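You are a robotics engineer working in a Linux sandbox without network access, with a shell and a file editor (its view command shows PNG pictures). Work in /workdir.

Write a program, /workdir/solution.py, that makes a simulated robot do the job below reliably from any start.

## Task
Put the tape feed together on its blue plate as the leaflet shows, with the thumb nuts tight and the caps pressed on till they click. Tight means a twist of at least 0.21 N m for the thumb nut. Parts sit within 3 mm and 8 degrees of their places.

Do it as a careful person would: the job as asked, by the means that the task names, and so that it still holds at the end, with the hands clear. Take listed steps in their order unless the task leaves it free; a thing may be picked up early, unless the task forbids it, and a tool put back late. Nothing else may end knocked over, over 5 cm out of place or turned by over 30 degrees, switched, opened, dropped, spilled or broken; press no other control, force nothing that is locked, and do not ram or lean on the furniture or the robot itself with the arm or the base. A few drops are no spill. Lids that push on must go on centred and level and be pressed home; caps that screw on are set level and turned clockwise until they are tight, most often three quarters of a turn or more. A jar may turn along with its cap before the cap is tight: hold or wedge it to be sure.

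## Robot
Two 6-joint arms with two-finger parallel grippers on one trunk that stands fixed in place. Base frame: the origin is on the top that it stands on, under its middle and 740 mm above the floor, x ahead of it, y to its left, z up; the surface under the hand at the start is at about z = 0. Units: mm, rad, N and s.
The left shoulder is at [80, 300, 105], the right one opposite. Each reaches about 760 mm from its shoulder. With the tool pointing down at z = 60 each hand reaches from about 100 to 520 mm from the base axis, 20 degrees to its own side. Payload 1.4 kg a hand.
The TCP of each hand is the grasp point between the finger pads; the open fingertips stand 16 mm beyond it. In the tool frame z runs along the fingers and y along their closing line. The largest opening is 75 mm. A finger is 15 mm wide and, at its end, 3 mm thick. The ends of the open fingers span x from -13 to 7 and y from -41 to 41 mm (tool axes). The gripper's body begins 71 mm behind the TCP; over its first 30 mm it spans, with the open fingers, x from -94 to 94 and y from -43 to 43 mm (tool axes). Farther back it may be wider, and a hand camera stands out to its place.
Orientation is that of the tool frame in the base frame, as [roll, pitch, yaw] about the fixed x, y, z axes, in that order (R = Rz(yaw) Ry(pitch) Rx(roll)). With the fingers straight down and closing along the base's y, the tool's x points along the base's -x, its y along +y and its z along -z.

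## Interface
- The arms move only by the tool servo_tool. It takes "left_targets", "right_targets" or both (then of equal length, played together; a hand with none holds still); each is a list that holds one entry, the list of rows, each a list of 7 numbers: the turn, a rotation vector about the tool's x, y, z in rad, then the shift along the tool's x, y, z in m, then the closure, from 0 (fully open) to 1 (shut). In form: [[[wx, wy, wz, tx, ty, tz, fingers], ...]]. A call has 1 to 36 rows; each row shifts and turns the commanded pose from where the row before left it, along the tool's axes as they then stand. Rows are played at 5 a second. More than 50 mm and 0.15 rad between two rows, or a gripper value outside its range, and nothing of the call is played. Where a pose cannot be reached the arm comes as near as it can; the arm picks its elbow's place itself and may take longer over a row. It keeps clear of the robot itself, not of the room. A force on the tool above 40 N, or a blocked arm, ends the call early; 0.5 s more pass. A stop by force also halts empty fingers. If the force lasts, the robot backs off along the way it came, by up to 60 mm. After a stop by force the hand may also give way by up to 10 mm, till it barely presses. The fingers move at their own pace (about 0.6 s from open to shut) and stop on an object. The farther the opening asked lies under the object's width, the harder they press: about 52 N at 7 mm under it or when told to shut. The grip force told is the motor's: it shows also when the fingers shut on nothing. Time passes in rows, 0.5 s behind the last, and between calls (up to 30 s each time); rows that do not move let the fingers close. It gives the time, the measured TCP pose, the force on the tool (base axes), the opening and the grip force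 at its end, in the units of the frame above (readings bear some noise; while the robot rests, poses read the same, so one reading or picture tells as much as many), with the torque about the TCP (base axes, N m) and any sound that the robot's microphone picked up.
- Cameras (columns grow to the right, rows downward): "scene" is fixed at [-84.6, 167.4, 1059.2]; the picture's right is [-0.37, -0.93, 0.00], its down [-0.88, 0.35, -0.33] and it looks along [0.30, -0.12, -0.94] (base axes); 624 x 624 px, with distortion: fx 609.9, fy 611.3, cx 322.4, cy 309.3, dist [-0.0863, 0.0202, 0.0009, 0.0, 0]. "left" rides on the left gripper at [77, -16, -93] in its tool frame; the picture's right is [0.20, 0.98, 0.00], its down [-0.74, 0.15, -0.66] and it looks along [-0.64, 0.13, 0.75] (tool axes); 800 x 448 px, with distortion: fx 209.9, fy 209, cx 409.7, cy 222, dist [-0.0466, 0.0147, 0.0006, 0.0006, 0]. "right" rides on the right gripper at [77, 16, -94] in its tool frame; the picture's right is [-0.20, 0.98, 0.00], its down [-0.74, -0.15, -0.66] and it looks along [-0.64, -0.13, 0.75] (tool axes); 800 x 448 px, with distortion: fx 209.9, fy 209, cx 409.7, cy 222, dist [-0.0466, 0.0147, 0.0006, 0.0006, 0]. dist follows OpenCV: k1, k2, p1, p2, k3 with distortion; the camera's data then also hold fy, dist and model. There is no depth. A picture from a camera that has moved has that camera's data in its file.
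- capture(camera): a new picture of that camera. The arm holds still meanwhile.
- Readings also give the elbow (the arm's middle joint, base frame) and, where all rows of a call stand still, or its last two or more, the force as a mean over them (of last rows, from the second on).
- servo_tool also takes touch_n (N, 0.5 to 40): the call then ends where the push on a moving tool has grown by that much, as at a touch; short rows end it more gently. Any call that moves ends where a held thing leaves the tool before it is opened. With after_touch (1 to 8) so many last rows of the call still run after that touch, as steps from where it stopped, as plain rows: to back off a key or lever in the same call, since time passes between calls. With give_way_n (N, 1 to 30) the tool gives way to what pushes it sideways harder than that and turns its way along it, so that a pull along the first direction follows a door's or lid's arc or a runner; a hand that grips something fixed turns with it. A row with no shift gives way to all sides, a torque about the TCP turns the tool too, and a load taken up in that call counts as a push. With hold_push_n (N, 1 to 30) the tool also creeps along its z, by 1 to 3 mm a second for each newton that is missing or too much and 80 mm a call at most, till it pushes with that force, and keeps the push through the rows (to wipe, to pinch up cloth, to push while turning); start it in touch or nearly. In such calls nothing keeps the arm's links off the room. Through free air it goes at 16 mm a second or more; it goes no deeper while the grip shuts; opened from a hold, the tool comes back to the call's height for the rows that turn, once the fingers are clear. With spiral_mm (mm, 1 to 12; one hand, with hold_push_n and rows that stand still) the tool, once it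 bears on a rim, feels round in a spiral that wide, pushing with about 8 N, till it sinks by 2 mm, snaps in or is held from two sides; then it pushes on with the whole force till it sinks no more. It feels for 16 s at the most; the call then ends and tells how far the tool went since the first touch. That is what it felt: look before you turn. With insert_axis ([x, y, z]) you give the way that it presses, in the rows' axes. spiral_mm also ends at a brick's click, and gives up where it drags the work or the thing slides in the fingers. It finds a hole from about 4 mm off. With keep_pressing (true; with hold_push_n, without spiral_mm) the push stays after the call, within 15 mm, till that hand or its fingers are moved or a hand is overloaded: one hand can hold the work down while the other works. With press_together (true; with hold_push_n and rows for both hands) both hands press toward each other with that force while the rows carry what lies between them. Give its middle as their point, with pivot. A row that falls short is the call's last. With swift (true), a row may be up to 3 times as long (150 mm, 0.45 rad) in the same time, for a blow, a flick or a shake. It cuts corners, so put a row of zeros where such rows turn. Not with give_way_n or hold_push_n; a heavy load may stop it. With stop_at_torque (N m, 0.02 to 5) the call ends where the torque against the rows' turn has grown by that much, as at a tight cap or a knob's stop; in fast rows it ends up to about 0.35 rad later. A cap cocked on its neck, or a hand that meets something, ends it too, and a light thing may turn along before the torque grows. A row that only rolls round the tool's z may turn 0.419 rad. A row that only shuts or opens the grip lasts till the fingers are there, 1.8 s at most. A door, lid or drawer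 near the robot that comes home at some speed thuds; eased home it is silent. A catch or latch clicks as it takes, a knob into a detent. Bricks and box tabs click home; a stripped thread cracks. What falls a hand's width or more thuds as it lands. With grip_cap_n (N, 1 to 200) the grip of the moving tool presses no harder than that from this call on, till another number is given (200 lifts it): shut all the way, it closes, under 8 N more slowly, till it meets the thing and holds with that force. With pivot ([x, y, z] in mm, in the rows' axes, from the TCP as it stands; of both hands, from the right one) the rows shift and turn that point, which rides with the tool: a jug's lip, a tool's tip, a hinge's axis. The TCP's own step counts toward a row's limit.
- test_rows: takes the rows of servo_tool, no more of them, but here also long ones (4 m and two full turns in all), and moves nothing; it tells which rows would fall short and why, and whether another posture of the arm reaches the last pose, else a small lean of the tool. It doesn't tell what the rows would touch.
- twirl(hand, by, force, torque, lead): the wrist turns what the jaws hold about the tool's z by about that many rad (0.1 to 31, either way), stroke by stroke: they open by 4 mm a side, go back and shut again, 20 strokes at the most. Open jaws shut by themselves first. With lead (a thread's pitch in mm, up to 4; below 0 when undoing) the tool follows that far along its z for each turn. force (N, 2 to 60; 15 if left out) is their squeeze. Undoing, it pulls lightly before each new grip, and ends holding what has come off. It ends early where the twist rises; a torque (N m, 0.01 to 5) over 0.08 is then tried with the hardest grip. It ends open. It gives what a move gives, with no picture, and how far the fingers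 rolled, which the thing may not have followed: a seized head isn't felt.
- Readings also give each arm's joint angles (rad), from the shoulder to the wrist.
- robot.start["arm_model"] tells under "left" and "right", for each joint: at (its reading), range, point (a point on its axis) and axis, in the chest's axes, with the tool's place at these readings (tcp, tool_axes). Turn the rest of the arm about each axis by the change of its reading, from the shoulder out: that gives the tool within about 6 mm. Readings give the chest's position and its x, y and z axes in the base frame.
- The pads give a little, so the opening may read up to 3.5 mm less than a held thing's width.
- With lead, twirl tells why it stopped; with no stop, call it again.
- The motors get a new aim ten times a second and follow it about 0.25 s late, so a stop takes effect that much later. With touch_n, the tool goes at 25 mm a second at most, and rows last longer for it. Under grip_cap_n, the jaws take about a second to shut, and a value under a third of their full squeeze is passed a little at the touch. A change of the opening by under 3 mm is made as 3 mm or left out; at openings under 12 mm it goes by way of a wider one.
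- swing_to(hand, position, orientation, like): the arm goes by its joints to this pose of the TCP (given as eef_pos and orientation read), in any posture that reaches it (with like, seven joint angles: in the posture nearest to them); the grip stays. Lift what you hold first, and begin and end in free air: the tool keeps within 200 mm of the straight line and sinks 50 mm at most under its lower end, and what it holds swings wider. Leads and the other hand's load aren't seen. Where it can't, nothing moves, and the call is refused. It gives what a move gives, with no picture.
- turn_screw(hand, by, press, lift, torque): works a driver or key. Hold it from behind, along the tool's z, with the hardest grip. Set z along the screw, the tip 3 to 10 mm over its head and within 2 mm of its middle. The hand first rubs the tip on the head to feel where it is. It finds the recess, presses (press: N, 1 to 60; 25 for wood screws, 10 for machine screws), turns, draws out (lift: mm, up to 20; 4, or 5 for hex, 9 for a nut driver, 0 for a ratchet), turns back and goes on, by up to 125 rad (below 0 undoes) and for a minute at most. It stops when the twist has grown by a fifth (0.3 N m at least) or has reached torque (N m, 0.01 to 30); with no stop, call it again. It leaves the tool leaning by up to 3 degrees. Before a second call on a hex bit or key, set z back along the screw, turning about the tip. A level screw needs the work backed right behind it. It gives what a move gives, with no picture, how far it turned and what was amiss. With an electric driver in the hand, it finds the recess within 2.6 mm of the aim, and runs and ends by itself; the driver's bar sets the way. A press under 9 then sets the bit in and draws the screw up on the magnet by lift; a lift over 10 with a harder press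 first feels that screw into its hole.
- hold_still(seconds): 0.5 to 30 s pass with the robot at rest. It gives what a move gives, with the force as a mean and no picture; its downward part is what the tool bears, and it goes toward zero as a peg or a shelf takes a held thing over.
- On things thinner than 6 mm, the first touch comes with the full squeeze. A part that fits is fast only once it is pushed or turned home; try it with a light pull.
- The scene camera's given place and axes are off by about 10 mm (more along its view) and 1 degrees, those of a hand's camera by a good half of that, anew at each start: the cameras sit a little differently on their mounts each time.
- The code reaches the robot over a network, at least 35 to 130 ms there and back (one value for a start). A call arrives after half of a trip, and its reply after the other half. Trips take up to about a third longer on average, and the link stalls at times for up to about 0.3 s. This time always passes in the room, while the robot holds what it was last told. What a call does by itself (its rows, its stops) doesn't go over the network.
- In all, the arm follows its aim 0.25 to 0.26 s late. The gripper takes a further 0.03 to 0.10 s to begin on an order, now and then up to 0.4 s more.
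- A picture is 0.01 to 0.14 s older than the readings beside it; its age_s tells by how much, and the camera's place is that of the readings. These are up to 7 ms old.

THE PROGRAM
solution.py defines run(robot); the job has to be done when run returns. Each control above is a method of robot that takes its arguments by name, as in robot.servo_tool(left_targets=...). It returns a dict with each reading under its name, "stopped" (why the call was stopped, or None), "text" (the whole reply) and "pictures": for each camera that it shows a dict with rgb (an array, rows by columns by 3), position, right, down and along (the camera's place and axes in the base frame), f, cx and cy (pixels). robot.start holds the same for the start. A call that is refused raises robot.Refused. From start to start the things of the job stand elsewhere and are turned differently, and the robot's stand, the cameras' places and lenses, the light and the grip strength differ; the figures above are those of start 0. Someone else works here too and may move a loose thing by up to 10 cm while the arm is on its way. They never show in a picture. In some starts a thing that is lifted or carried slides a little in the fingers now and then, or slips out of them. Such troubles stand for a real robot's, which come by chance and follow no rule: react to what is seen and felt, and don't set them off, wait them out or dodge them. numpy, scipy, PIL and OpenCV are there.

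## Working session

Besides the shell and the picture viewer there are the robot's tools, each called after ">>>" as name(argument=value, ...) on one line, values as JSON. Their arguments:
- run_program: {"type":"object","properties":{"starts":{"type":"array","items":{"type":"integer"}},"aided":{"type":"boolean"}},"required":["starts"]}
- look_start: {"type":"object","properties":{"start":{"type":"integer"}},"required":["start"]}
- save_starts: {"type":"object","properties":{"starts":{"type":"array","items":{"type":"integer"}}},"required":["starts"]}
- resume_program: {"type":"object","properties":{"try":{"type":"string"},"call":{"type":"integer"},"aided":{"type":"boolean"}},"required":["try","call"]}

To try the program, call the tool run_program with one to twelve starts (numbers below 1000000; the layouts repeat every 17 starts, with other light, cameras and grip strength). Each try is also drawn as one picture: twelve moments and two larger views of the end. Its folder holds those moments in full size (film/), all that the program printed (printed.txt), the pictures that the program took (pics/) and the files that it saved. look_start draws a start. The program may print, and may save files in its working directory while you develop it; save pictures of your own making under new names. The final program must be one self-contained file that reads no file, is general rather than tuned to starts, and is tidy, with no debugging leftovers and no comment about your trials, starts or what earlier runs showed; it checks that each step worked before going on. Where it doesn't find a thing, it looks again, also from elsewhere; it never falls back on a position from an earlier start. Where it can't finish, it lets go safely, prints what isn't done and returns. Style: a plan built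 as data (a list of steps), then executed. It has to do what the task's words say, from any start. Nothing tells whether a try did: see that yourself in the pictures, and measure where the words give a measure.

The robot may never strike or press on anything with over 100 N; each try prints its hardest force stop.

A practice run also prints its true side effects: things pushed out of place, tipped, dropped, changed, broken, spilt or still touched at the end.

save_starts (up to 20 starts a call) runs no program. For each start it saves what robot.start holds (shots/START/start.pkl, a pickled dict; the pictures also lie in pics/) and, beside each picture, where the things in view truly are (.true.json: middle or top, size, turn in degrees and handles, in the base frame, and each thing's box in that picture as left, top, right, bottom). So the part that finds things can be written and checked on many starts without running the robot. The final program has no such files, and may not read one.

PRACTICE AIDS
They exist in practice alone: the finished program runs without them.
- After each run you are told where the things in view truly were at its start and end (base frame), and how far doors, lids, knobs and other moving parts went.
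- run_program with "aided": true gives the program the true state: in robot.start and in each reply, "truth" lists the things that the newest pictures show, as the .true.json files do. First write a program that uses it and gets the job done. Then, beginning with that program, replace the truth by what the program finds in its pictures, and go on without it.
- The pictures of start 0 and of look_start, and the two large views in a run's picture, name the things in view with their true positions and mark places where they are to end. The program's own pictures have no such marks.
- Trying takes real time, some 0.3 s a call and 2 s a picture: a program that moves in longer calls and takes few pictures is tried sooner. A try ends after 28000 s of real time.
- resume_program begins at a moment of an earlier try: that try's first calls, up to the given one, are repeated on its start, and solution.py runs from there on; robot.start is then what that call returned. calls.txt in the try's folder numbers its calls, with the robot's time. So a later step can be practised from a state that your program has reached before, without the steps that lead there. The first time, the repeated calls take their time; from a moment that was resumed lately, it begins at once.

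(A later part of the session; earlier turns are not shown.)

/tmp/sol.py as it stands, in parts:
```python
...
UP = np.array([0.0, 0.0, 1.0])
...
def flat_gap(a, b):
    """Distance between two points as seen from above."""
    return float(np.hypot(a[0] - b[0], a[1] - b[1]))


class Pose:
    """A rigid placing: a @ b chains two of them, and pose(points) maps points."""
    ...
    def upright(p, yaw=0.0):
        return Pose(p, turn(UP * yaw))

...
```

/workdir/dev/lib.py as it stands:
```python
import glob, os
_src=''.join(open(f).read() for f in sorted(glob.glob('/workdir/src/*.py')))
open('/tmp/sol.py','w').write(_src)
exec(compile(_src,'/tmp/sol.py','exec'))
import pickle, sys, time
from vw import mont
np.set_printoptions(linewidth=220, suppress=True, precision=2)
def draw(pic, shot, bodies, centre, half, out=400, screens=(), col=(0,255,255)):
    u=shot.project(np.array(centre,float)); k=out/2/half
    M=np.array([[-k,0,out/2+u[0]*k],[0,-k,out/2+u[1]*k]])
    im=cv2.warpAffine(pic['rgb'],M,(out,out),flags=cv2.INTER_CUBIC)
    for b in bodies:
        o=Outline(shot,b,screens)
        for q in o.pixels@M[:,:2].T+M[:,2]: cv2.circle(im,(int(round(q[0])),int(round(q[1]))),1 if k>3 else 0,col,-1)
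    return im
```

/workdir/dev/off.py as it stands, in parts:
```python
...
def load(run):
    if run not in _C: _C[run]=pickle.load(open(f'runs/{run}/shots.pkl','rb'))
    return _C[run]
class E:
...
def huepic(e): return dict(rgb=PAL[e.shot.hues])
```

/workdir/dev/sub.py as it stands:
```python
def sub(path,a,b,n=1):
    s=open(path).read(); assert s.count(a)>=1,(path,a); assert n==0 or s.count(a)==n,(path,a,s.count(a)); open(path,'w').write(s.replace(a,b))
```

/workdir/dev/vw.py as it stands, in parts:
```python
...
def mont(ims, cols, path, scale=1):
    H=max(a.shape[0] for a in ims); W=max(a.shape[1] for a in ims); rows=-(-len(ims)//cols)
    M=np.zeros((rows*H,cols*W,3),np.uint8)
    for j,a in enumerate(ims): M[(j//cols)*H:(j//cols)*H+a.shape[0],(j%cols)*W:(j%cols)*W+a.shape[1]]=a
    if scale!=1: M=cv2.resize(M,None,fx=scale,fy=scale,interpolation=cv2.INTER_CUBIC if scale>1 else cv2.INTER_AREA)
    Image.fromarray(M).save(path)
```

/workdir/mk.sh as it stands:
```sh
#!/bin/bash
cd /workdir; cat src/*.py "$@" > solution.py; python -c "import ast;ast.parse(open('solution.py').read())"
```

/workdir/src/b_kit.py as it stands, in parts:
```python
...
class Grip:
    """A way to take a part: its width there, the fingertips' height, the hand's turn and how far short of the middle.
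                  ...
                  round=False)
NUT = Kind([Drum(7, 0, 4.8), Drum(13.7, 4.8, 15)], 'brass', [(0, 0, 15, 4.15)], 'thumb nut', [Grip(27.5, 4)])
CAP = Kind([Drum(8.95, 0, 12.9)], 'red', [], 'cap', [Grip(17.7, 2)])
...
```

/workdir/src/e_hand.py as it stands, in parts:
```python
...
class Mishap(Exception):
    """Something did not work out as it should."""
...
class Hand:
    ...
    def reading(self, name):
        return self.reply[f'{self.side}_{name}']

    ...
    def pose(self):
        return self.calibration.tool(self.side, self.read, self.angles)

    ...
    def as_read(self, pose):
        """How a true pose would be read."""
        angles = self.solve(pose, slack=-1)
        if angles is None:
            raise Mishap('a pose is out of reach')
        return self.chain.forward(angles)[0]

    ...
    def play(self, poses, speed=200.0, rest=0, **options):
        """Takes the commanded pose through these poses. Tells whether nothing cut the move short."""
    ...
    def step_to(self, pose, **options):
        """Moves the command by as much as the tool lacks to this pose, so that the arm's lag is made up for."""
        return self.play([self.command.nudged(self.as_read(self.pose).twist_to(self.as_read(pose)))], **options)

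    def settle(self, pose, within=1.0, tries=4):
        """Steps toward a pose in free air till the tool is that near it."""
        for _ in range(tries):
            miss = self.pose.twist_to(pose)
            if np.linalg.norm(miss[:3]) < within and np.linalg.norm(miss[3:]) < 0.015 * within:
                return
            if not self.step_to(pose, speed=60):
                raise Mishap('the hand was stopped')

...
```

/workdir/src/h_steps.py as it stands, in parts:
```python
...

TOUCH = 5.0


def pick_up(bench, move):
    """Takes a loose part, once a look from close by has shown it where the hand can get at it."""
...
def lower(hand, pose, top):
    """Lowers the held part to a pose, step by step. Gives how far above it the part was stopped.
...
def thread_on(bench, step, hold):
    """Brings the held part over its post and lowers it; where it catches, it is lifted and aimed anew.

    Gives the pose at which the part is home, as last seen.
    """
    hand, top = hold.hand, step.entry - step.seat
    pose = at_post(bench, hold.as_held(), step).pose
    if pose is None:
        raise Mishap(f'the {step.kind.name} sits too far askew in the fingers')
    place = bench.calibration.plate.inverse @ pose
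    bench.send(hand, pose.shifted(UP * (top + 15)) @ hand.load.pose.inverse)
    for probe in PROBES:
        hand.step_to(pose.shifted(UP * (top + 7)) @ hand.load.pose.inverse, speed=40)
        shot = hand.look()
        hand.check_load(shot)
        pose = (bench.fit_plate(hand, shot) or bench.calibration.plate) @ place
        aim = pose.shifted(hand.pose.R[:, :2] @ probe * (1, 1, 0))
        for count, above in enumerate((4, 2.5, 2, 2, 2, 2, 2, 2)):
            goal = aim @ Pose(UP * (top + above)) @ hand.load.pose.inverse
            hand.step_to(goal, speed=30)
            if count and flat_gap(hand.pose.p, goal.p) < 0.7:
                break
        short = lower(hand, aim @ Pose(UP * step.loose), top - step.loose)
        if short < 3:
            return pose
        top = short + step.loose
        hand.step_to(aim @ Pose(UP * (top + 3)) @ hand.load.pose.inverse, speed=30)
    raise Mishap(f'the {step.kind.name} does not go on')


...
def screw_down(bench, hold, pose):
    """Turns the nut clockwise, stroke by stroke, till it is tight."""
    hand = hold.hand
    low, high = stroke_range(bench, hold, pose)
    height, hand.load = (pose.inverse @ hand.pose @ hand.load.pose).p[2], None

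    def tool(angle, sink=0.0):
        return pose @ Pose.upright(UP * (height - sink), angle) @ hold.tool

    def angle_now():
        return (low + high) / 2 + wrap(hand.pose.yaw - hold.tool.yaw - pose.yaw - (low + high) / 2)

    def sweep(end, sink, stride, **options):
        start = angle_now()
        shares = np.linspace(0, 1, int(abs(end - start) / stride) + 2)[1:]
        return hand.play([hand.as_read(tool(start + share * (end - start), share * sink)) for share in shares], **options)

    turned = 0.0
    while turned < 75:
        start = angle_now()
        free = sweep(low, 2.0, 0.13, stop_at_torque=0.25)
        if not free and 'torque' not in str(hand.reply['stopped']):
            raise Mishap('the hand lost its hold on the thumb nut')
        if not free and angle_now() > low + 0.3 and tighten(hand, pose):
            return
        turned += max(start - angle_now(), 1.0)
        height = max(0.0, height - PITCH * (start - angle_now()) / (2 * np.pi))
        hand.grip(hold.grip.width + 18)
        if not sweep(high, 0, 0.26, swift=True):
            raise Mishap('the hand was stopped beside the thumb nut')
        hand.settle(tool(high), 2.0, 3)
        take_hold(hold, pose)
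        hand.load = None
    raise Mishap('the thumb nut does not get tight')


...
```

```bash
cd /workdir; cat > /tmp/e1.py <<'E'
import sys; sys.path.insert(0,'dev')
from sub import sub
p='src/h_steps.py'
sub(p,"""            if count and flat_gap(hand.pose.p, goal.p) < 0.7:
                break
        short = lower(hand, aim @ Pose(UP * step.loose), top - step.loose)
        if short < 3:
            return pose
        top = short + step.loose
""","""            if hand.push > TOUCH or count and flat_gap(hand.pose.p, goal.p) < 0.7:
                break
        short = lower(hand, aim @ Pose(UP * step.loose), top - step.loose)
        if short < 3:
            return pose
        top = short + step.loose + GIVE * hand.push
""")
sub(p,"""TOUCH = 5.0
""","""TOUCH = 5.0
# How far the tool truly stays behind its reading, for each newton that it pushes with.
GIVE = 0.15
""")
sub(p,"""    height, hand.load = (pose.inverse @ hand.pose @ hand.load.pose).p[2], None

    def tool(angle, sink=0.0):
        return pose @ Pose.upright(UP * (height - sink), angle) @ hold.tool
""","""    height, hand.load = (pose.inverse @ hand.pose @ hand.load.pose).p[2] + GIVE * hand.push, None

    def tool(angle, lift=0.0):
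        return pose @ Pose.upright(UP * (height + lift), angle) @ hold.tool
""")
sub(p,"""    def sweep(end, sink, stride, **options):
        start = angle_now()
        shares = np.linspace(0, 1, int(abs(end - start) / stride) + 2)[1:]
        return hand.play([hand.as_read(tool(start + share * (end - start), share * sink)) for share in shares], **options)
""","""    def sweep(end, lift, stride, **options):
        angles = np.linspace(angle_now(), end, int(abs(end - angle_now()) / stride) + 2)[1:]
        return hand.play([hand.as_read(tool(angle, lift)) for angle in angles], **options)
""")
sub(p,"free = sweep(low, 2.0, 0.13, stop_at_torque=0.25)","free = sweep(low, -2.0, 0.13, stop_at_torque=0.25)")
sub(p,"if not sweep(high, 0, 0.26, swift=True):","if not sweep(high, 5.0, 0.26, swift=True):")
sub('src/b_kit.py',"[Grip(27.5, 4)]","[Grip(27.5, 5)]")
sub('src/e_hand.py',"""            if not self.step_to(pose, speed=60):
                raise Mishap('the hand was stopped')""","""            if not self.step_to(pose, speed=60) or np.linalg.norm(self.reading('force')) > 15:
                raise Mishap('the hand met something')""")
E
python /tmp/e1.py; grep -n "press(\|settle" src/*.py; ./mk.sh dev/trace.py; for s in 10 11 4; do grep -A3 "lower ->" runs/020_start$s/log.txt | grep -B0 "lower ->" | awk '{printf "%s ",$4}'; echo; done
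```

```text
src/e_hand.py:119:    def settle(self, pose, within=1.0, tries=4):
src/h_steps.py:23:    hand.settle(goal.shifted(UP * (kind.height + 8 - hold.grip.tips)), 2.0)
src/h_steps.py:38:    hand.settle(goal.shifted(UP * 6), 1.5)
src/h_steps.py:85:    hand.settle(pose.shifted(UP * 12) @ hand.load.pose.inverse, 2.5)
src/h_steps.py:155:    def press(tool, force):
src/h_steps.py:163:    if press(pose @ hand.load.pose.inverse, 20):
src/h_steps.py:167:    hand.settle(tool.shifted(UP * 3), 2.0)
src/h_steps.py:169:    hand.settle(tool)
src/h_steps.py:170:    if not press(tool, 30):
src/h_steps.py:203:        hand.settle(tool(high), 2.0, 3)
src/h_steps.py:254:    hand.settle(part.shifted(UP * (step.kind.height + 6 - hold.grip.tips)) @ hold.tool, 2.0)
-0.13  0.57  0.59  -0.25  -0.33  -0.57  32.00  0.95  31.31  -0.57  0.56  0.74  -0.20  0.41  0.33  -2.88  7.60  7.16  7.98  0.32  8.19  0.24  6.69  7.30  7.01  0.59 
0.53  0.81  0.58  52.76  -0.46  0.67  0.01  -0.17  -0.65  19.54  0.08  25.10  0.91  -0.15  0.75  -0.20  -1.73  -1.54  5.98  -0.14  0.96  0.65 
0.52  0.48  0.39  53.45  -0.75  0.76  0.20  32.13  -0.05  -0.21  0.28  0.60  0.49  0.21  1.00  -1.01  0.61  0.58  0.21  0.62 
```

```bash
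cd /workdir; sed -i "s/np.linalg.norm(self.reading('force')) > 15/np.linalg.norm(self.reading('force')) > 20/" src/e_hand.py; ./mk.sh dev/trace.py
```

```text
(no output)
```

>>> run_program(starts=[1,2,5,6])

```text
start 1: the program ran to its end; ended at 1244 s after 867 calls; force stops 0; side effects: none; picture: runs/021_start1/film.png
truly, at the start (base frame, mm): brake washer middle [212.0, 48.0, 4.0], turned 107.0 degrees; reel platter middle [175.0, 294.0, 12.0], turned 14.0 degrees; small tape reel middle [481.0, 192.0, 10.0], turned -105.0 degrees; keeper disc middle [389.0, 337.0, 8.0], turned 126.0 degrees; roller bush middle [292.0, -199.0, 5.0], turned 5.0 degrees; roller bush middle [357.0, -321.0, 5.0], turned 95.0 degrees; drive roller middle [489.0, -126.0, 11.0], turned 115.0 degrees; pinch roller middle [221.0, -284.0, 11.0], turned -52.0 degrees; roller bridge middle [540.0, -316.0, 5.0], turned -130.0 degrees; guide roller middle [118.0, 36.0, 12.0], turned -12.0 degrees; guide roller middle [437.0, -205.0, 12.0], turned -166.0 degrees; tape guide middle [238.0, -102.0, 20.0], turned 52.0 degrees; thumb nut middle [280.0, 359.0, 8.0], turned -15.0 degrees; thumb nut middle [142.0, -87.0, 8.0], turned -178.0 degrees; thumb nut middle [155.0, -176.0, 8.0], turned -5.0 degrees; post cap middle [113.0, -38.0, 8.0], turned 72.0 degrees
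truly, at the end (base frame, mm): reel platter middle [379.0, 150.0, 31.0], turned -41.0 degrees; small tape reel middle [379.0, 150.0, 32.0], turned -131.0 degrees; keeper disc middle [379.0, 150.0, 51.0], turned 93.0 degrees; drive roller middle [338.0, 3.0, 33.0], turned 125.0 degrees; pinch roller middle [392.0, 3.0, 33.0], turned 20.0 degrees; roller bridge middle [366.0, 3.0, 50.0], turned -90.0 degrees; guide roller middle [410.0, 58.0, 32.0], turned 111.0 degrees; guide roller middle [317.0, 88.0, 32.0], turned -125.0 degrees; tape guide middle [364.0, -45.0, 32.0], turned 90.0 degrees; thumb nut middle [380.0, 150.0, 66.0], turned -77.0 degrees; thumb nut middle [392.0, 4.0, 62.0], turned 139.0 degrees; thumb nut middle [338.0, 4.0, 62.0], turned 7.0 degrees; post cap middle [410.0, 58.0, 53.0], turned 121.0 degrees; post cap middle [317.0, 88.0, 53.0], turned 2.0 degrees; long partition middle [229.0, 535.0, 17.0], turned -90.0 degrees; white mailer left inner wall middle [110.0, -551.0, 2.0], turned to 0.0 degrees (shut 90.0, open 0.0)
truly, parts that move: white mailer left inner wall turns from 90 (shut) to 0 (open) degrees: 0 at the start, 0 to 0 on the way, 0 at the end
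The tape feed is put together.

start 2: the program ran to its end; ended at 574 s after 413 calls; force stops 0; side effects: none; picture: runs/021_start2/film.png
truly, at the start (base frame, mm): brake washer middle [439.0, 169.0, 4.0], turned 73.0 degrees; reel platter middle [353.0, 130.0, 12.0], turned 9.0 degrees; small tape reel middle [472.0, 95.0, 10.0], turned -8.0 degrees; keeper disc middle [178.0, 56.0, 8.0], turned -41.0 degrees; roller bush middle [261.0, -172.0, 5.0], turned 165.0 degrees; roller bush middle [478.0, -259.0, 5.0], turned 17.0 degrees; drive roller middle [404.0, -323.0, 11.0], turned 88.0 degrees; pinch roller middle [397.0, -408.0, 11.0], turned -5.0 degrees; roller bridge middle [109.0, -130.0, 5.0], turned -127.0 degrees; guide roller middle [480.0, -169.0, 12.0], turned 54.0 degrees; guide roller middle [480.0, -49.0, 12.0], turned -50.0 degrees; tape guide middle [164.0, -244.0, 20.0], turned -101.0 degrees; thumb nut middle [172.0, -25.0, 8.0], turned -82.0 degrees; thumb nut middle [231.0, -109.0, 8.0], turned -49.0 degrees; thumb nut middle [123.0, 145.0, 8.0], turned 141.0 degrees; post cap middle [315.0, -322.0, 8.0], turned -149.0 degrees
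truly, at the end (base frame, mm): reel platter middle [380.0, 1.0, 32.0], turned 10.0 degrees; small tape reel middle [472.0, 95.0, 10.0], turned -8.0 degrees; keeper disc middle [178.0, 56.0, 8.0], turned -41.0 degrees; drive roller middle [337.0, -146.0, 33.0], turned 91.0 degrees; pinch roller middle [391.0, -146.0, 33.0], turned 55.0 degrees; roller bridge middle [109.0, -130.0, 5.0], turned -127.0 degrees; guide roller middle [410.0, -92.0, 32.0], turned 84.0 degrees; guide roller middle [317.0, -62.0, 32.0], turned -6.0 degrees; tape guide middle [164.0, -244.0, 20.0], turned -101.0 degrees; thumb nut middle [172.0, -25.0, 8.0], turned -82.0 degrees; thumb nut middle [231.0, -109.0, 8.0], turned -49.0 degrees; thumb nut middle [123.0, 145.0, 8.0], turned 141.0 degrees; post cap middle [315.0, -322.0, 8.0], turned -149.0 degrees; post cap middle [567.0, -455.0, 8.0], turned -153.0 degrees; purple sample box middle [235.0, -675.0, 9.0], turned 0.0 degrees; white mailer left inner wall middle [110.0, -701.0, 2.0], turned to 0.0 degrees (shut 90.0, open 0.0)
truly, parts that move: white mailer left inner wall turns from 90 (shut) to 0 (open) degrees: 0 at the start, 0 to 0 on the way, 0 at the end
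platter on the spindle: the platter is not between the fingers
platter on the spindle: the platter is not between the fingers
Stopped: no reel was found within reach. Not done: reel on the platter; bridge on the axles; keeper on the spindle; tape guide on the pins; cap on the far guide post; cap on the near guide post; thumb nut on the spindle; thumb nut on the far axle; thumb nut on the near axle.

start 5: the program ran to its end; ended at 635 s after 474 calls; force stops 0; side effects: none; picture: runs/021_start5/film.png
truly, at the start (base frame, mm): brake washer middle [351.0, 324.0, 4.0], turned -32.0 degrees; reel platter middle [340.0, 235.0, 12.0], turned -90.0 degrees; small tape reel middle [449.0, 184.0, 10.0], turned 116.0 degrees; keeper disc middle [463.0, 289.0, 8.0], turned 99.0 degrees; roller bush middle [202.0, -275.0, 5.0], turned 120.0 degrees; roller bush middle [480.0, -44.0, 5.0], turned -17.0 degrees; drive roller middle [206.0, -108.0, 11.0], turned 57.0 degrees; pinch roller middle [331.0, -175.0, 11.0], turned 102.0 degrees; roller bridge middle [533.0, -270.0, 5.0], turned -176.0 degrees; guide roller middle [429.0, -253.0, 12.0], turned -151.0 degrees; guide roller middle [317.0, -383.0, 12.0], turned 34.0 degrees; tape guide middle [102.0, -4.0, 20.0], turned 144.0 degrees; thumb nut middle [236.0, 322.0, 8.0], turned 160.0 degrees; thumb nut middle [255.0, 123.0, 8.0], turned -80.0 degrees; thumb nut middle [148.0, 134.0, 8.0], turned 137.0 degrees; post cap middle [82.0, -149.0, 8.0], turned -126.0 degrees
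truly, at the end (base frame, mm): reel platter middle [380.0, 100.0, 32.0], turned -109.0 degrees; small tape reel middle [380.0, 101.0, 33.0], turned 54.0 degrees; keeper disc middle [380.0, 99.0, 51.0], turned 68.0 degrees; drive roller middle [339.0, -46.0, 33.0], turned 17.0 degrees; pinch roller middle [392.0, -45.0, 33.0], turned 115.0 degrees; roller bridge middle [364.0, -45.0, 50.0], turned 90.0 degrees; guide roller middle [410.0, 8.0, 32.0], turned -102.0 degrees; guide roller middle [317.0, 38.0, 32.0], turned 104.0 degrees; tape guide middle [94.0, 26.0, 9.0], turned 129.0 degrees; thumb nut middle [236.0, 322.0, 8.0], turned 160.0 degrees; thumb nut middle [255.0, 123.0, 8.0], turned -80.0 degrees; thumb nut middle [148.0, 134.0, 8.0], turned 137.0 degrees; post cap middle [82.0, -149.0, 8.0], turned -126.0 degrees; post cap middle [303.0, -295.0, 8.0], turned -75.0 degrees; white mailer left inner wall middle [110.0, -601.0, 2.0], turned to 0.0 degrees (shut 90.0, open 0.0); long partition middle [229.0, 485.0, 17.0], turned -90.0 degrees
truly, parts that move: white mailer left inner wall turns from 90 (shut) to 0 (open) degrees: 0 at the start, 0 to 0 on the way, 0 at the end; white mailer left wall top turns from 90 (shut) to 0 (open) degrees: 0 at the start, 0 to 0 on the way, 0 at the end
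tape guide on the pins: the tape guide slipped out of the fingers
Stopped: no tape guide was found within reach. Not done: tape guide on the pins; cap on the far guide post; cap on the near guide post; thumb nut on the spindle; thumb nut on the far axle; thumb nut on the near axle.

start 6: the program ran to its end; ended at 1146 s after 797 calls; force stops 0; side effects: none; picture: runs/021_start6/film.png
truly, at the start (base frame, mm): brake washer middle [278.0, 241.0, 4.0], turned 7.0 degrees; reel platter middle [342.0, 162.0, 12.0], turned 86.0 degrees; small tape reel middle [472.0, -29.0, 10.0], turned 50.0 degrees; keeper disc middle [454.0, 190.0, 8.0], turned -151.0 degrees; roller bush middle [174.0, -237.0, 5.0], turned 72.0 degrees; roller bush middle [245.0, -322.0, 5.0], turned 55.0 degrees; drive roller middle [295.0, -246.0, 11.0], turned -111.0 degrees; pinch roller middle [639.0, -310.0, 11.0], turned 49.0 degrees; roller bridge middle [444.0, -229.0, 5.0], turned -176.0 degrees; guide roller middle [557.0, 260.0, 12.0], turned -161.0 degrees; guide roller middle [122.0, 22.0, 12.0], turned -121.0 degrees; tape guide middle [190.0, -159.0, 20.0], turned -142.0 degrees; thumb nut middle [244.0, 113.0, 8.0], turned -107.0 degrees; thumb nut middle [182.0, 128.0, 8.0], turned 36.0 degrees; thumb nut middle [258.0, 186.0, 8.0], turned 159.0 degrees; post cap middle [259.0, -105.0, 8.0], turned -164.0 degrees
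truly, at the end (base frame, mm): reel platter middle [380.0, 50.0, 31.0], turned 73.0 degrees; keeper disc middle [380.0, 51.0, 51.0], turned -174.0 degrees; drive roller middle [338.0, -96.0, 33.0], turned -110.0 degrees; pinch roller middle [392.0, -96.0, 33.0], turned 22.0 degrees; roller bridge middle [366.0, -96.0, 50.0], turned 92.0 degrees; guide roller middle [317.0, -12.0, 32.0], turned 177.0 degrees; guide roller middle [409.0, -42.0, 32.0], turned -164.0 degrees; tape guide middle [366.0, -145.0, 32.0], turned 90.0 degrees; thumb nut middle [392.0, -96.0, 62.0], turned -161.0 degrees; thumb nut middle [338.0, -96.0, 62.0], turned -25.0 degrees; thumb nut middle [380.0, 50.0, 66.0], turned 129.0 degrees; post cap middle [317.0, -12.0, 53.0], turned -114.0 degrees; post cap middle [410.0, -42.0, 53.0], turned -122.0 degrees; purple sample box middle [235.0, -625.0, 9.0], turned 0.0 degrees; white mailer left inner wall middle [110.0, -651.0, 2.0], turned to 0.0 degrees (shut 90.0, open 0.0); white mailer left wall top middle [110.0, -685.0, 2.0], turned to 0.0 degrees (shut 90.0, open 0.0)
truly, parts that move: white mailer left inner wall turns from 90 (shut) to 0 (open) degrees: 0 at the start, 0 to 0 on the way, 0 at the end; white mailer left wall top turns from 90 (shut) to 0 (open) degrees: 0 at the start, 0 to 0 on the way, 0 at the end
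The tape feed is put together.
```

```bash
cd /workdir; python dev/dg.py 021 | cut -c1-420; cat dev/sv.py dev/off.py
```

```text
== 021_start1
   cal plate [361.1  84.6   0. ] yaw 0.04; leaflet[185.,-221.,0.],[385.,224.,270.]
   3 platter sup platt 0.66 @38
   5 drive sup drive 0.60 @48
   7 guide low 32.06
   8 reel sup reel 0.48 @64
   14 thumb height 4.03 @97
   15 thumb low 6.19; off [-4.7, -1.4, -9.3]; strokes 12 -0.06 0.11 0.3 0.31 0.28 0.29 0.27 0.19 0.27 0.31|-0.12 0.07 0.33 0.42 0.5
   16 thumb low 6.19; low 6.40; low 6.62; low 6.89; low 6.47; low 6.27; low 6.56; low 5.37; off [-5.3, -2.8, -6.7]; off [-4.8, -3.3, -6.0]; off [-5.5, -3.7, -6.1]; off [-4.9, -3.2, -4.9]; off [-4.6, -2.7, -3.8]; off [-5.1, -3.3, -4.9]
== 021_start2
   cal plate [360.1 -80.6   0. ] yaw -0.01; leaflet[86.,100.,0.],[286.,239.,270.]
   0 bush height 3.32 @26
   2 brake SEARCH
   3 platter sup platt 0.33 @40; pick_up !! the platter is not between the fingers') @40; SEARCH; sup platt 0.49 @43; pick_up !! the platter is not between the fingers') @43; SEARCH; sup platt 0.56 @46; moved platt [5.6, -4.8, -5.1] @47
   7 guide low 31.90
   8 reel SEARCH; SEARCH
== 021_start5
   cal plate [361.9  29.8   0. ] yaw 0.04; leaflet[176.,-215.,0.],[376.,227.,270.]
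   3 platter sup platt 0.50 @38; low 51.35
   8 reel sup reel 0.39 @64
   9 bridge cost 5.9 right lean 0.48 grip(26,20)
   11 tape cost 3.3 right lean 0.20 grip(56.4,0); [481] stopped in row 3 (right hand): the held thing left the tool; the commanded; pick_up !! the tape guide slipped out of the fingers') @79; SEARCH; SEARCH
== 021_start6
   cal plate [358.6 -36.7   0. ] yaw -0.03; leaflet[188.,-209.,0.],[388.,236.,270.]
   3 platter sup platt 0.48 @38
   4 pinch cost 3.0 right lean 0.70 grip(51,0)
   8 reel sup reel 0.44 @63
   10 keeper low 30.59
   15 thumb low 6.28
   16 thumb low 3.31; Fmax 26
import sys; sys.path.insert(0,'dev')
from lib import *
KB={k.name:k for k in KINDS}
def show(run,pats,half=90,out=400,cols=4,path='v/a.png',idx=None,over=True):
    L=pickle.load(open(f'runs/{run}/shots.pkl','rb')); ims=[]
    for i,e in enumerate(L):
        if (idx is None and any(p in e['tag'] for p in pats)) or (idx is not None and i in idx):
            S=Shot(e['pic'],Pose(*e['cam'])); T=Pose(*e['tool']); B=[]
            if e['load'] and over: B.append(Body(KB[e['load'][0]],T@Pose(*e['load'][1:])))
            im=draw(e['pic'],S,B,T([0,0,25]),half,out)
            cv2.putText(im,'%d %s %.0f'%(i,e['tag'],e['t']),(4,16),0,0.5,(255,255,0)); ims.append(im)
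    mont(ims,cols,path)
if __name__=='__main__':
    a=sys.argv[2:]
    half=int(a.pop(0)[1:]) if a[0][0]=='h' and a[0][1:].isdigit() else 80
    over=not (a[0]=='n' and a.pop(0))
    show(sys.argv[1],a,half,idx=[int(x) for x in a] if a[0].isdigit() else None,over=over)
import sys; sys.path.insert(0,'dev')
from lib import *
KB={k.name:k for k in KINDS}
_C={}
def load(run):
    if run not in _C: _C[run]=pickle.load(open(f'runs/{run}/shots.pkl','rb'))
    return _C[run]
class E:
    def __init__(s,run,i):
        e=s.e=load(run)[i]; s.pic=e['pic']; s.shot=Shot(e['pic'],Pose(*e['cam'])); s.tool=Pose(*e['tool']); s.plate=Pose(*e['plate'])
        s.fingers=Body(fingers(e['opening']),s.tool)
        s.load=e['load'] and Body(KB[e['load'][0]],s.tool@Pose(*e['load'][1:]))
        s.seated=[Body(KB[n],s.plate@Pose(p,R)) for n,p,R in e['seated']]
        s.loose=[Part(KB[n],Pose(p,R),sc,1.0) for n,p,R,sc in e['loose']]
        s.assembly=[Body(PLATE,s.plate)]+s.seated
    def nearest(s): return min(s.loose,key=lambda p:flat_gap(p.pose.p,s.tool.p))
PAL=np.array([(60,140,60),(40,60,200),(170,170,190),(20,20,20),(255,255,255),(250,230,160),(220,170,0),(255,110,0),(0,255,90),(255,0,0),(255,0,255)],np.uint8)
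def huepic(e): return dict(rgb=PAL[e.shot.hues])
```

View /workdir/runs/021_start5/film.png

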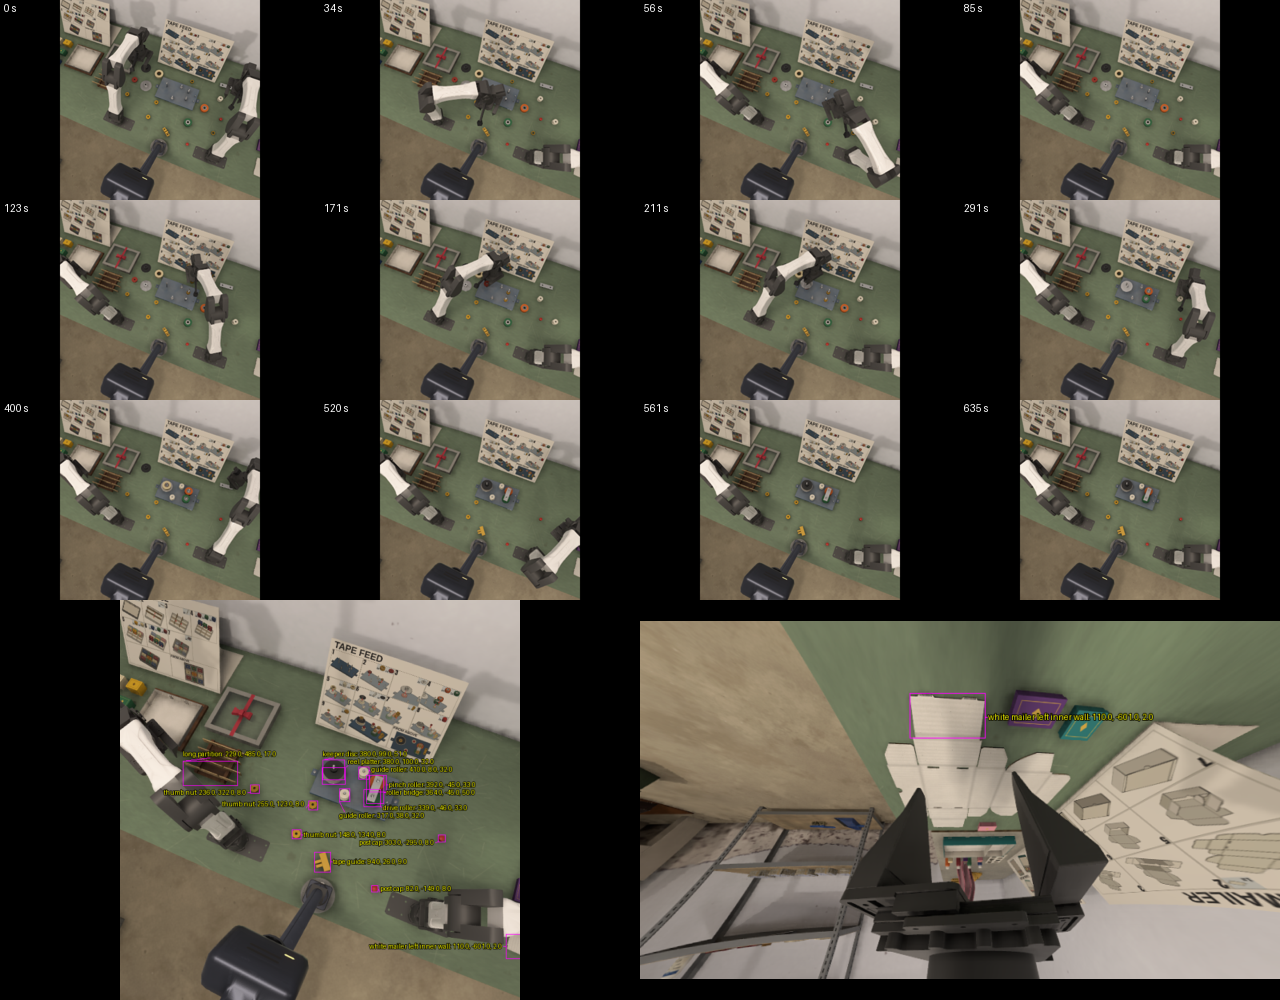

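```bash
cd /workdir; awk '/STEP 11/,/END/' runs/021_start5/log.txt | cut -c1-220 | head -30; python dev/sv.py 021_start5 h200 n 78 79 80 81; grep -n "def draw" -A22 dev/lib.py
```

```text
   462 STEP 11 tape guide on the pins
   468    allowed_move -> cost 3.3 right lean 0.20 grip(56.4,0) from [97.6 -1.8 -1. ] yaw -2.17 score 0.89 to [365.3 -87.3  12. ] yaw -3.11 final True
   474     shot 78 11:pick_up
   474    take_in thumb nut 249,130 0.99 | thumb nut 140,137 0.96 | tape guide 98,-4 0.87 | cap 82,-149 0.71
   477     shot 79 11:pick_up
   477       fit tape guide sup 0.91 col 0.94 sh 1.00 moved [-1.  -0.1  0.6  0.1  0.2  0.3]
   479    take_hold off [-0.   2.9  1.7] op 55.5 43.6
   481     >> stopped in row 3 (right hand): the held thing left the tool; the commanded pose is now the measured one ['stopped in row 3 (right hand): the held thing left the tool; the commanded pose is now the measured 
   481    pick_up !! Mishap('the tape guide slipped out of the fingers')
   482       . 1 p [-259.9  -22.7   67.1] yaw -0.64 lag [-0.4 -0.5 -0.3] F [-0.6, -0.3, -0.5] T [-0.02, -0.01, 0.0] op 68.0 0.2
   482       . 1 p [-259.7  -22.2   69.6] yaw -0.64 lag [-0.2  0.  -1.4] F [0.0, 0.1, -1.3] T [0.03, 0.0, 0.01] op 68.0 0.1
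   482    recover -> None
   488    take_in thumb nut 140,138 1.00 | cap 311,-290 0.95 | thumb nut 248,130 0.92 | bush 224,334 0.92 | cap 83,-150 0.72 | guide roller 409,1018 0.51
   496     shot 80 11:search
   496    take_in cap 310,-288 1.00 | thumb nut 139,137 0.83
   499     shot 81 11:search
   499    take_in thumb nut 245,130 0.97
   501     shot 82 11:search
   501    take_in 
   503     shot 83 11:search
   503    take_in 
   505     shot 84 11:search
   505    take_in cap 310,-285 0.96
   507     shot 85 11:search
   507    take_in cap 310,-288 0.95 | thumb nut 247,132 0.88 | thumb nut 139,139 0.87
   512     shot 86 11:search
   512    take_in cap 309,-286 1.00 | cap 83,-146 0.96
   520     shot 87 11:search
   520    take_in cap 311,-287 0.97
   530     shot 88 11:search
8:def draw(pic, shot, bodies, centre, half, out=400, screens=(), col=(0,255,255)):
9-    u=shot.project(np.array(centre,float)); k=out/2/half
10-    M=np.array([[-k,0,out/2+u[0]*k],[0,-k,out/2+u[1]*k]])
11-    im=cv2.warpAffine(pic['rgb'],M,(out,out),flags=cv2.INTER_CUBIC)
12-    for b in bodies:
13-        o=Outline(shot,b,screens)
14-        for q in o.pixels@M[:,:2].T+M[:,2]: cv2.circle(im,(int(round(q[0])),int(round(q[1]))),1 if k>3 else 0,col,-1)
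15-    return im
```

View /workdir/v/a.png

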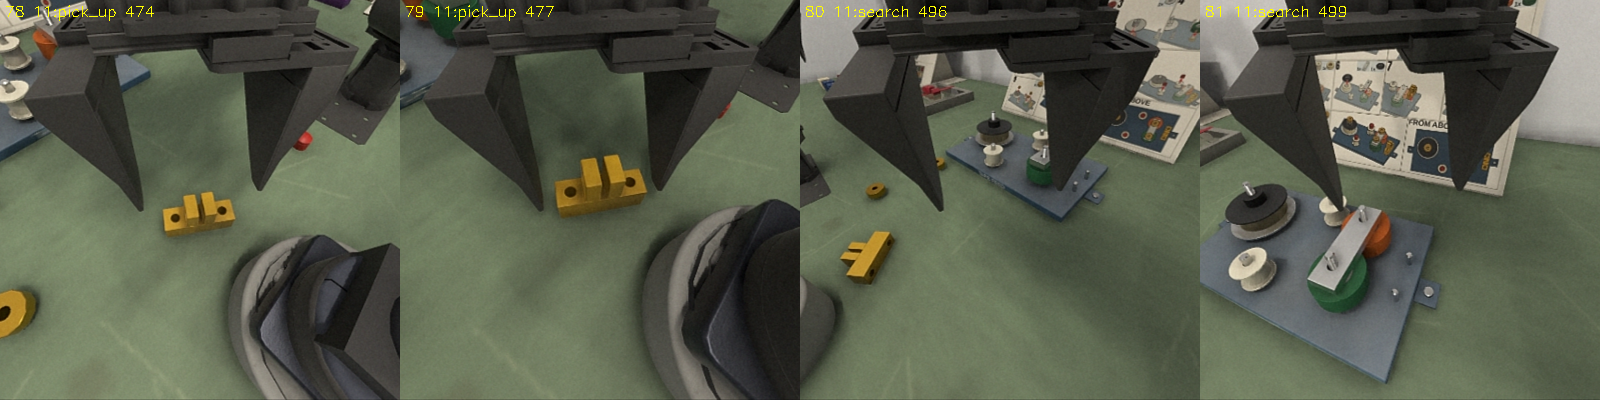

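```bash
cd /workdir; grep -h "allowed_move.*grip(56.4" runs/0[12]*/log.txt | cut -c1-150; ls runs/021_start5 runs/021_start5/film; grep -n "481\.\|480\.\|479\." runs/021_start5/calls.txt | cut -c1-300
```

```text
   434    allowed_move -> cost 2.9 right lean 0.36 grip(56.4,0) from [ 506.  -345.1   -3.4] yaw -1.46 score 0.82 to [379.1 -97.1  12. ] yaw 0.00 final
   480    allowed_move -> cost 2.3 right lean 0.36 grip(56.4,0) from [ 202.3 -122.6    1.3] yaw -0.82 score 0.94 to [ 366.4 -108.    12. ] yaw -0.02 f
   512    allowed_move -> cost 1.2 right lean 0.00 grip(56.4,0) from [139.  -24.9   0.7] yaw -0.52 score 1.00 to [ 360.3 -194.6   12. ] yaw 3.14 final
   467    allowed_move -> cost 3.1 right lean 0.36 grip(56.4,0) from [ 244.  -405.3   -0.2] yaw -0.53 score 0.85 to [311.1 -99.3  12. ] yaw -0.01 fina
   479    allowed_move -> cost 2.4 right lean 0.36 grip(56.4,0) from [ 322.9 -383.3    0.7] yaw -1.56 score 0.91 to [ 303.2 -150.1   12. ] yaw -0.03 f
   482    allowed_move -> cost 1.5 left lean 0.12 grip(56.4,0) from [242.  -90.9  -1.2] yaw 2.52 score 0.91 to [367.3 -31.1  12. ] yaw -3.10 final Tru
   468    allowed_move -> cost 3.3 right lean 0.20 grip(56.4,0) from [97.6 -1.8 -1. ] yaw -2.17 score 0.89 to [365.3 -87.3  12. ] yaw -3.11 final True
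   473    allowed_move -> cost 1.7 right lean 0.00 grip(56.4,0) from [ 180.6 -159.6   -0.7] yaw -0.94 score 0.92 to [ 356.2 -153.    12. ] yaw 3.12 fi
runs/021_start5:
cal.pkl
calls.txt
film
film.png
log.txt
pics
printed.txt
shots.pkl
solution.py

runs/021_start5/film:
00_0s.png
01_34s.png
02_56s.png
03_85s.png
04_123s.png
05_171s.png
06_211s.png
07_291s.png
08_400s.png
09_520s.png
10_561s.png
11_635s.png
400:400 479.2 s servo_tool
401:401 480.6 s servo_tool
402:402 481.6 s servo_tool
```

```bash
cd /workdir; ls runs/021_start2/pics | grep scene; grep -n "take_in\|STEP\|shot" runs/021_start2/log.txt | sed -n '22,24p' | cut -c1-700; awk '/STEP 2/,/STEP 4/' runs/021_start2/log.txt | cut -c1-260 | grep -v "^ *[0-9]* *\. " | head -50;  awk '/STEP 8/,/END/' runs/021_start2/log.txt | grep take_in | cut -c1-250 | head -18
```

```text
000_scene.json
000_scene.png
061_scene.json
061_scene.png
132_scene.json
132_scene.png
187_scene.json
187_scene.png
202_scene.json
202_scene.png
386_scene.json
386_scene.png
424_scene.json
424_scene.png
63:    75     shot 21 cal
66:    81    take_in cap 309,-324 1.00 | drive roller 398,-325 0.99 | guide roller 476,-172 0.99 | guide roller 478,-51 0.98 | keeper 174,57 0.98 | cap 561,-459 0.98 | thumb nut 120,147 0.95 | cap 985,-496 0.93 | bush 472,-261 0.91 | thumb nut 167,-24 0.90 | pinch roller 390,-411 0.86 | thumb nut 226,-109 0.82 | bush 256,-172 0.82 | tape guide 157,-245 0.81 | bridge 104,-129 0.57
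67:    81    take_in guide roller 476,-172 1.00 | cap 309,-324 1.00 | keeper 174,57 0.98 | guide roller 478,-51 0.98 | drive roller 397,-325 0.99 | cap 560,-459 0.98 | bush 256,-172 0.96 | thumb nut 120,147 0.94 | thumb nut 168,-24 0.90 | thumb nut 226,-109 0.89 | cap 984,-497 0.91 | pinch roller 390,-411 0.88 | tape guide 157,-245 0.82 | bush 472,-261 0.80 | bridge 104,-129 0.58
   143 STEP 2 brake washer on the spindle
   148    take_in guide roller 476,-172 1.00 | cap 309,-324 1.00 | cap 560,-459 1.00 | guide roller 478,-51 1.00 | drive roller 398,-325 0.98 | thumb nut 226,-109 0.97 | keeper 174,57 0.98 | thumb nut 120,147 0.93 | cap 985,-497 0.92 | pinch roller 390,-410 0.
   155     shot 32 2:search
   155    take_in drive roller 399,-324 1.00 | bridge 104,-127 1.00 | cap 310,-322 1.00 | platter 353,134 0.97 | thumb nut 168,-22 0.90 | thumb nut 119,151 0.90 | thumb nut 227,-107 0.80
   157     shot 33 2:search
   157    take_in brake washer 435,170 1.00 | platter 349,130 0.99 | drive roller 398,-325 0.93 | guide roller 476,-50 0.90 | guide roller 475,-171 0.81
   157    search -> None
   164    allowed_move -> cost 1.4 left lean 0.36 grip(40,0) from [435.5 169.7  -0.4] yaw -0.33 score 1.00 to [376.1   0.5  12. ] yaw -0.76 final True
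   168     shot 34 2:pick_up
   168    take_in brake washer 437,168 0.99 | platter 350,130 0.83
   174     shot 35 2:pick_up
   174       fit brake washer sup 0.90 col 1.00 sh 1.00 moved [ 1.9 -0.2 -0.7 -0.  -0.1  3. ]
   179    take_hold off [-1.5 -0.4 -0.6] op 38.4 13.9
   180     shot 36 2:pick_up
   180       fit brake washer sup 0.92 col 1.00 sh 0.85 moved [ 1.   0.1  0.4 -0.5  1.1  0.6]
   180    pick_up -> None
   183     shot 37 2:thread_on
   183       fit brake washer sup 0.86 col 1.00 sh 0.85 moved [ 0.1  0.   0.   0.3 -0.3 -0.4]
   183       fit plate sup 0.80 col 0.85 sh 0.91 moved [-0.9 -1.7 -0.1  0.3  0.2 -0.2]
   194    lower -> 0.74
   194    thread_on -> [375.5  -1.3  12.1] yaw -0.75
   197     shot 38 2:height_on_post
   197       fit plate sup 0.81 col 0.87 sh 0.89 moved [-0.2 -2.8  1.2 -0.1  0.1 -0.2]
   197       fit brake washer sup 0.98 col 1.00 sh 0.89 moved [ 0.7  1.   0.1 -0.3 -0.6  0. ]
   197    height_on_post -> 0.11
   197 STEP 3 platter on the spindle
   197    allowed_move -> cost 1.1 left lean 0.24 grip(24,0) from [349.5 130.2   1.9] yaw -0.53 score 0.83 to [376.4  -0.3  20. ] yaw -0.76 final True
   200     shot 39 3:pick_up
   200    take_in platter 350,129 0.87
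   203     shot 40 3:pick_up
   203       fit platter sup 0.33 col 0.38 sh 0.91 moved [-4.4  1.4  2.9  0.   0.2  8.1]
   203    pick_up !! Mishap('the platter is not between the fingers')
   205    recover -> None
   210    take_in keeper 174,57 1.00 | cap 560,-459 1.00 | cap 309,-324 1.00 | guide roller 478,-51 0.99 | drive roller 397,-325 0.98 | guide roller 476,-172 0.97 | thumb nut 120,147 0.92 | cap 985,-496 0.91 | thumb nut 168,-24 0.87 | pinch roller 390,-410 0.8
   217     shot 41 3:search
   217    take_in drive roller 401,-326 1.00 | bridge 105,-128 1.00 | cap 311,-324 1.00 | platter 355,133 0.98 | thumb nut 122,150 0.91 | thumb nut 169,-23 0.88 | thumb nut 228,-109 0.80
   217    search -> None
   217    allowed_move -> cost 1.1 right lean 0.36 grip(24,0) from [355.2 133.    0.1] yaw 0.97 score 0.98 to [376.4  -0.3  20. ] yaw 0.76 final True
   222     shot 42 3:pick_up
   222    take_in platter 356,133 0.96
   225     shot 43 3:pick_up
   225       fit platter sup 0.49 col 0.41 sh 0.96 moved [-6.3 -7.2  2.6 -0.3  0.1  2. ]
   225    pick_up !! Mishap('the platter is not between the fingers')
   227    recover -> None
   235    take_in cap 561,-459 1.00 | cap 309,-324 1.00 | keeper 174,57 1.00 | guide roller 476,-172 0.99 | drive roller 397,-325 0.98 | guide roller 478,-51 0.97 | thumb nut 120,147 0.93 | thumb nut 226,-109 0.91 | pinch roller 390,-410 0.86 | tape guide 157,
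   242     shot 44 3:search
   242    take_in cap 311,-323 1.00 | drive roller 401,-325 0.99 | bridge 105,-128 0.99 | platter 355,134 0.93 | thumb nut 121,150 0.92 | thumb nut 169,-23 0.87 | thumb nut 228,-108 0.82
   242    search -> None
   249    allowed_move -> cost 1.3 left lean 0.24 grip(24,0) from [354.6 134.2   0. ] yaw -0.78 score 0.93 to [376.4  -0.3  20. ] yaw -0.76 final True
   254     shot 45 3:pick_up
   427    take_in cap 560,-459 1.00 | cap 309,-324 1.00 | keeper 174,57 0.99 | thumb nut 120,147 0.94 | thumb nut 226,-109 0.88 | cap 985,-497 0.88 | tape guide 157,-245 0.82 | thumb nut 168,-24 0.82 | bridge 104,-129 0.58
   434    take_in bridge 105,-127 1.00 | cap 311,-323 1.00 | thumb nut 121,150 0.90 | thumb nut 228,-108 0.86 | thumb nut 169,-23 0.86
   437    take_in 
   439    take_in cap 559,-458 0.95 | bush 628,-364 0.59
   442    take_in 
   444    take_in cap 562,-458 0.98 | cap 308,-321 0.97
   446    take_in keeper 174,59 0.99 | cap 309,-323 0.96 | thumb nut 167,-21 0.96 | thumb nut 226,-107 0.83
   451    take_in thumb nut 225,-107 1.00 | cap 308,-322 1.00 | tape guide 156,-243 0.81 | bridge 94,-121 0.62
   459    take_in cap 308,-322 0.93 | bridge 103,-125 0.85 | tape guide 156,-241 0.59
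   470    take_in keeper 174,58 0.98 | thumb nut 120,148 0.93 | thumb nut 167,-24 0.82 | bridge 103,-127 0.72
   473    take_in thumb nut 224,-109 0.90
   475    take_in 
   477    take_in 
   480    take_in 
   482    take_in keeper 173,57 0.95 | thumb nut 225,-110 0.89 | thumb nut 167,-25 0.87
   487    take_in thumb nut 118,146 0.77
   496    take_in thumb nut 119,149 0.80
   500    take_in keeper 174,57 1.00 | cap 309,-324 1.00 | cap 561,-459 0.98 | thumb nut 226,-109 0.91 | thumb nut 120,147 0.91 | thumb nut 168,-24 0.90 | tape guide 157,-245 0.81 | cap 985,-496 0.74 | bridge 104,-129 0.58
```

```bash
cd /workdir; cat > /tmp/v1.py <<'E'
import sys; sys.path.insert(0,'dev')
from off import *
run='021_start2'
ims=[]
L=load(run)
print([(i,e['tag'],e['side']) for i,e in enumerate(L) if 'search' in e['tag'] and i>60][:18])
sc=cv2.imread('runs/021_start2/pics/386_scene.png')[:,:,::-1]
print(sc.shape)
cv2.imwrite('v/b.png',cv2.resize(sc,None,fx=1.3,fy=1.3)[:,:,::-1])
for i in (33,34,40,43):
    e=E(run,i); c=np.array([472,95,10.]) if i<35 else np.array([353,130,10.])
    ims.append(draw(e.pic,e.shot,[],c,60 if i<35 else 90,400)); 
for i in (33,34,40,43):
    e=E(run,i); c=np.array([472,95,10.]) if i<35 else np.array([353,130,10.])
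    ims.append(draw(huepic(e),e.shot,[],c,60 if i<35 else 90,400)); 
mont(ims,4,'v/a.png')
E
python /tmp/v1.py
```

```text
[(71, '8:search', 'right'), (72, '8:search', 'right'), (73, '8:search', 'right'), (74, '8:search', 'right'), (75, '8:search', 'right'), (76, '8:search', 'right'), (77, '8:search', 'right'), (78, '8:search', 'right'), (79, '8:search', 'left'), (80, '8:search', 'left'), (81, '8:search', 'left'), (82, '8:search', 'left'), (83, '8:search', 'left'), (84, '8:search', 'left'), (85, '8:search', 'left'), (86, '8:search', 'left'), (87, '8:search', 'right'), (88, '8:search', 'right')]
(624, 624, 3)
```

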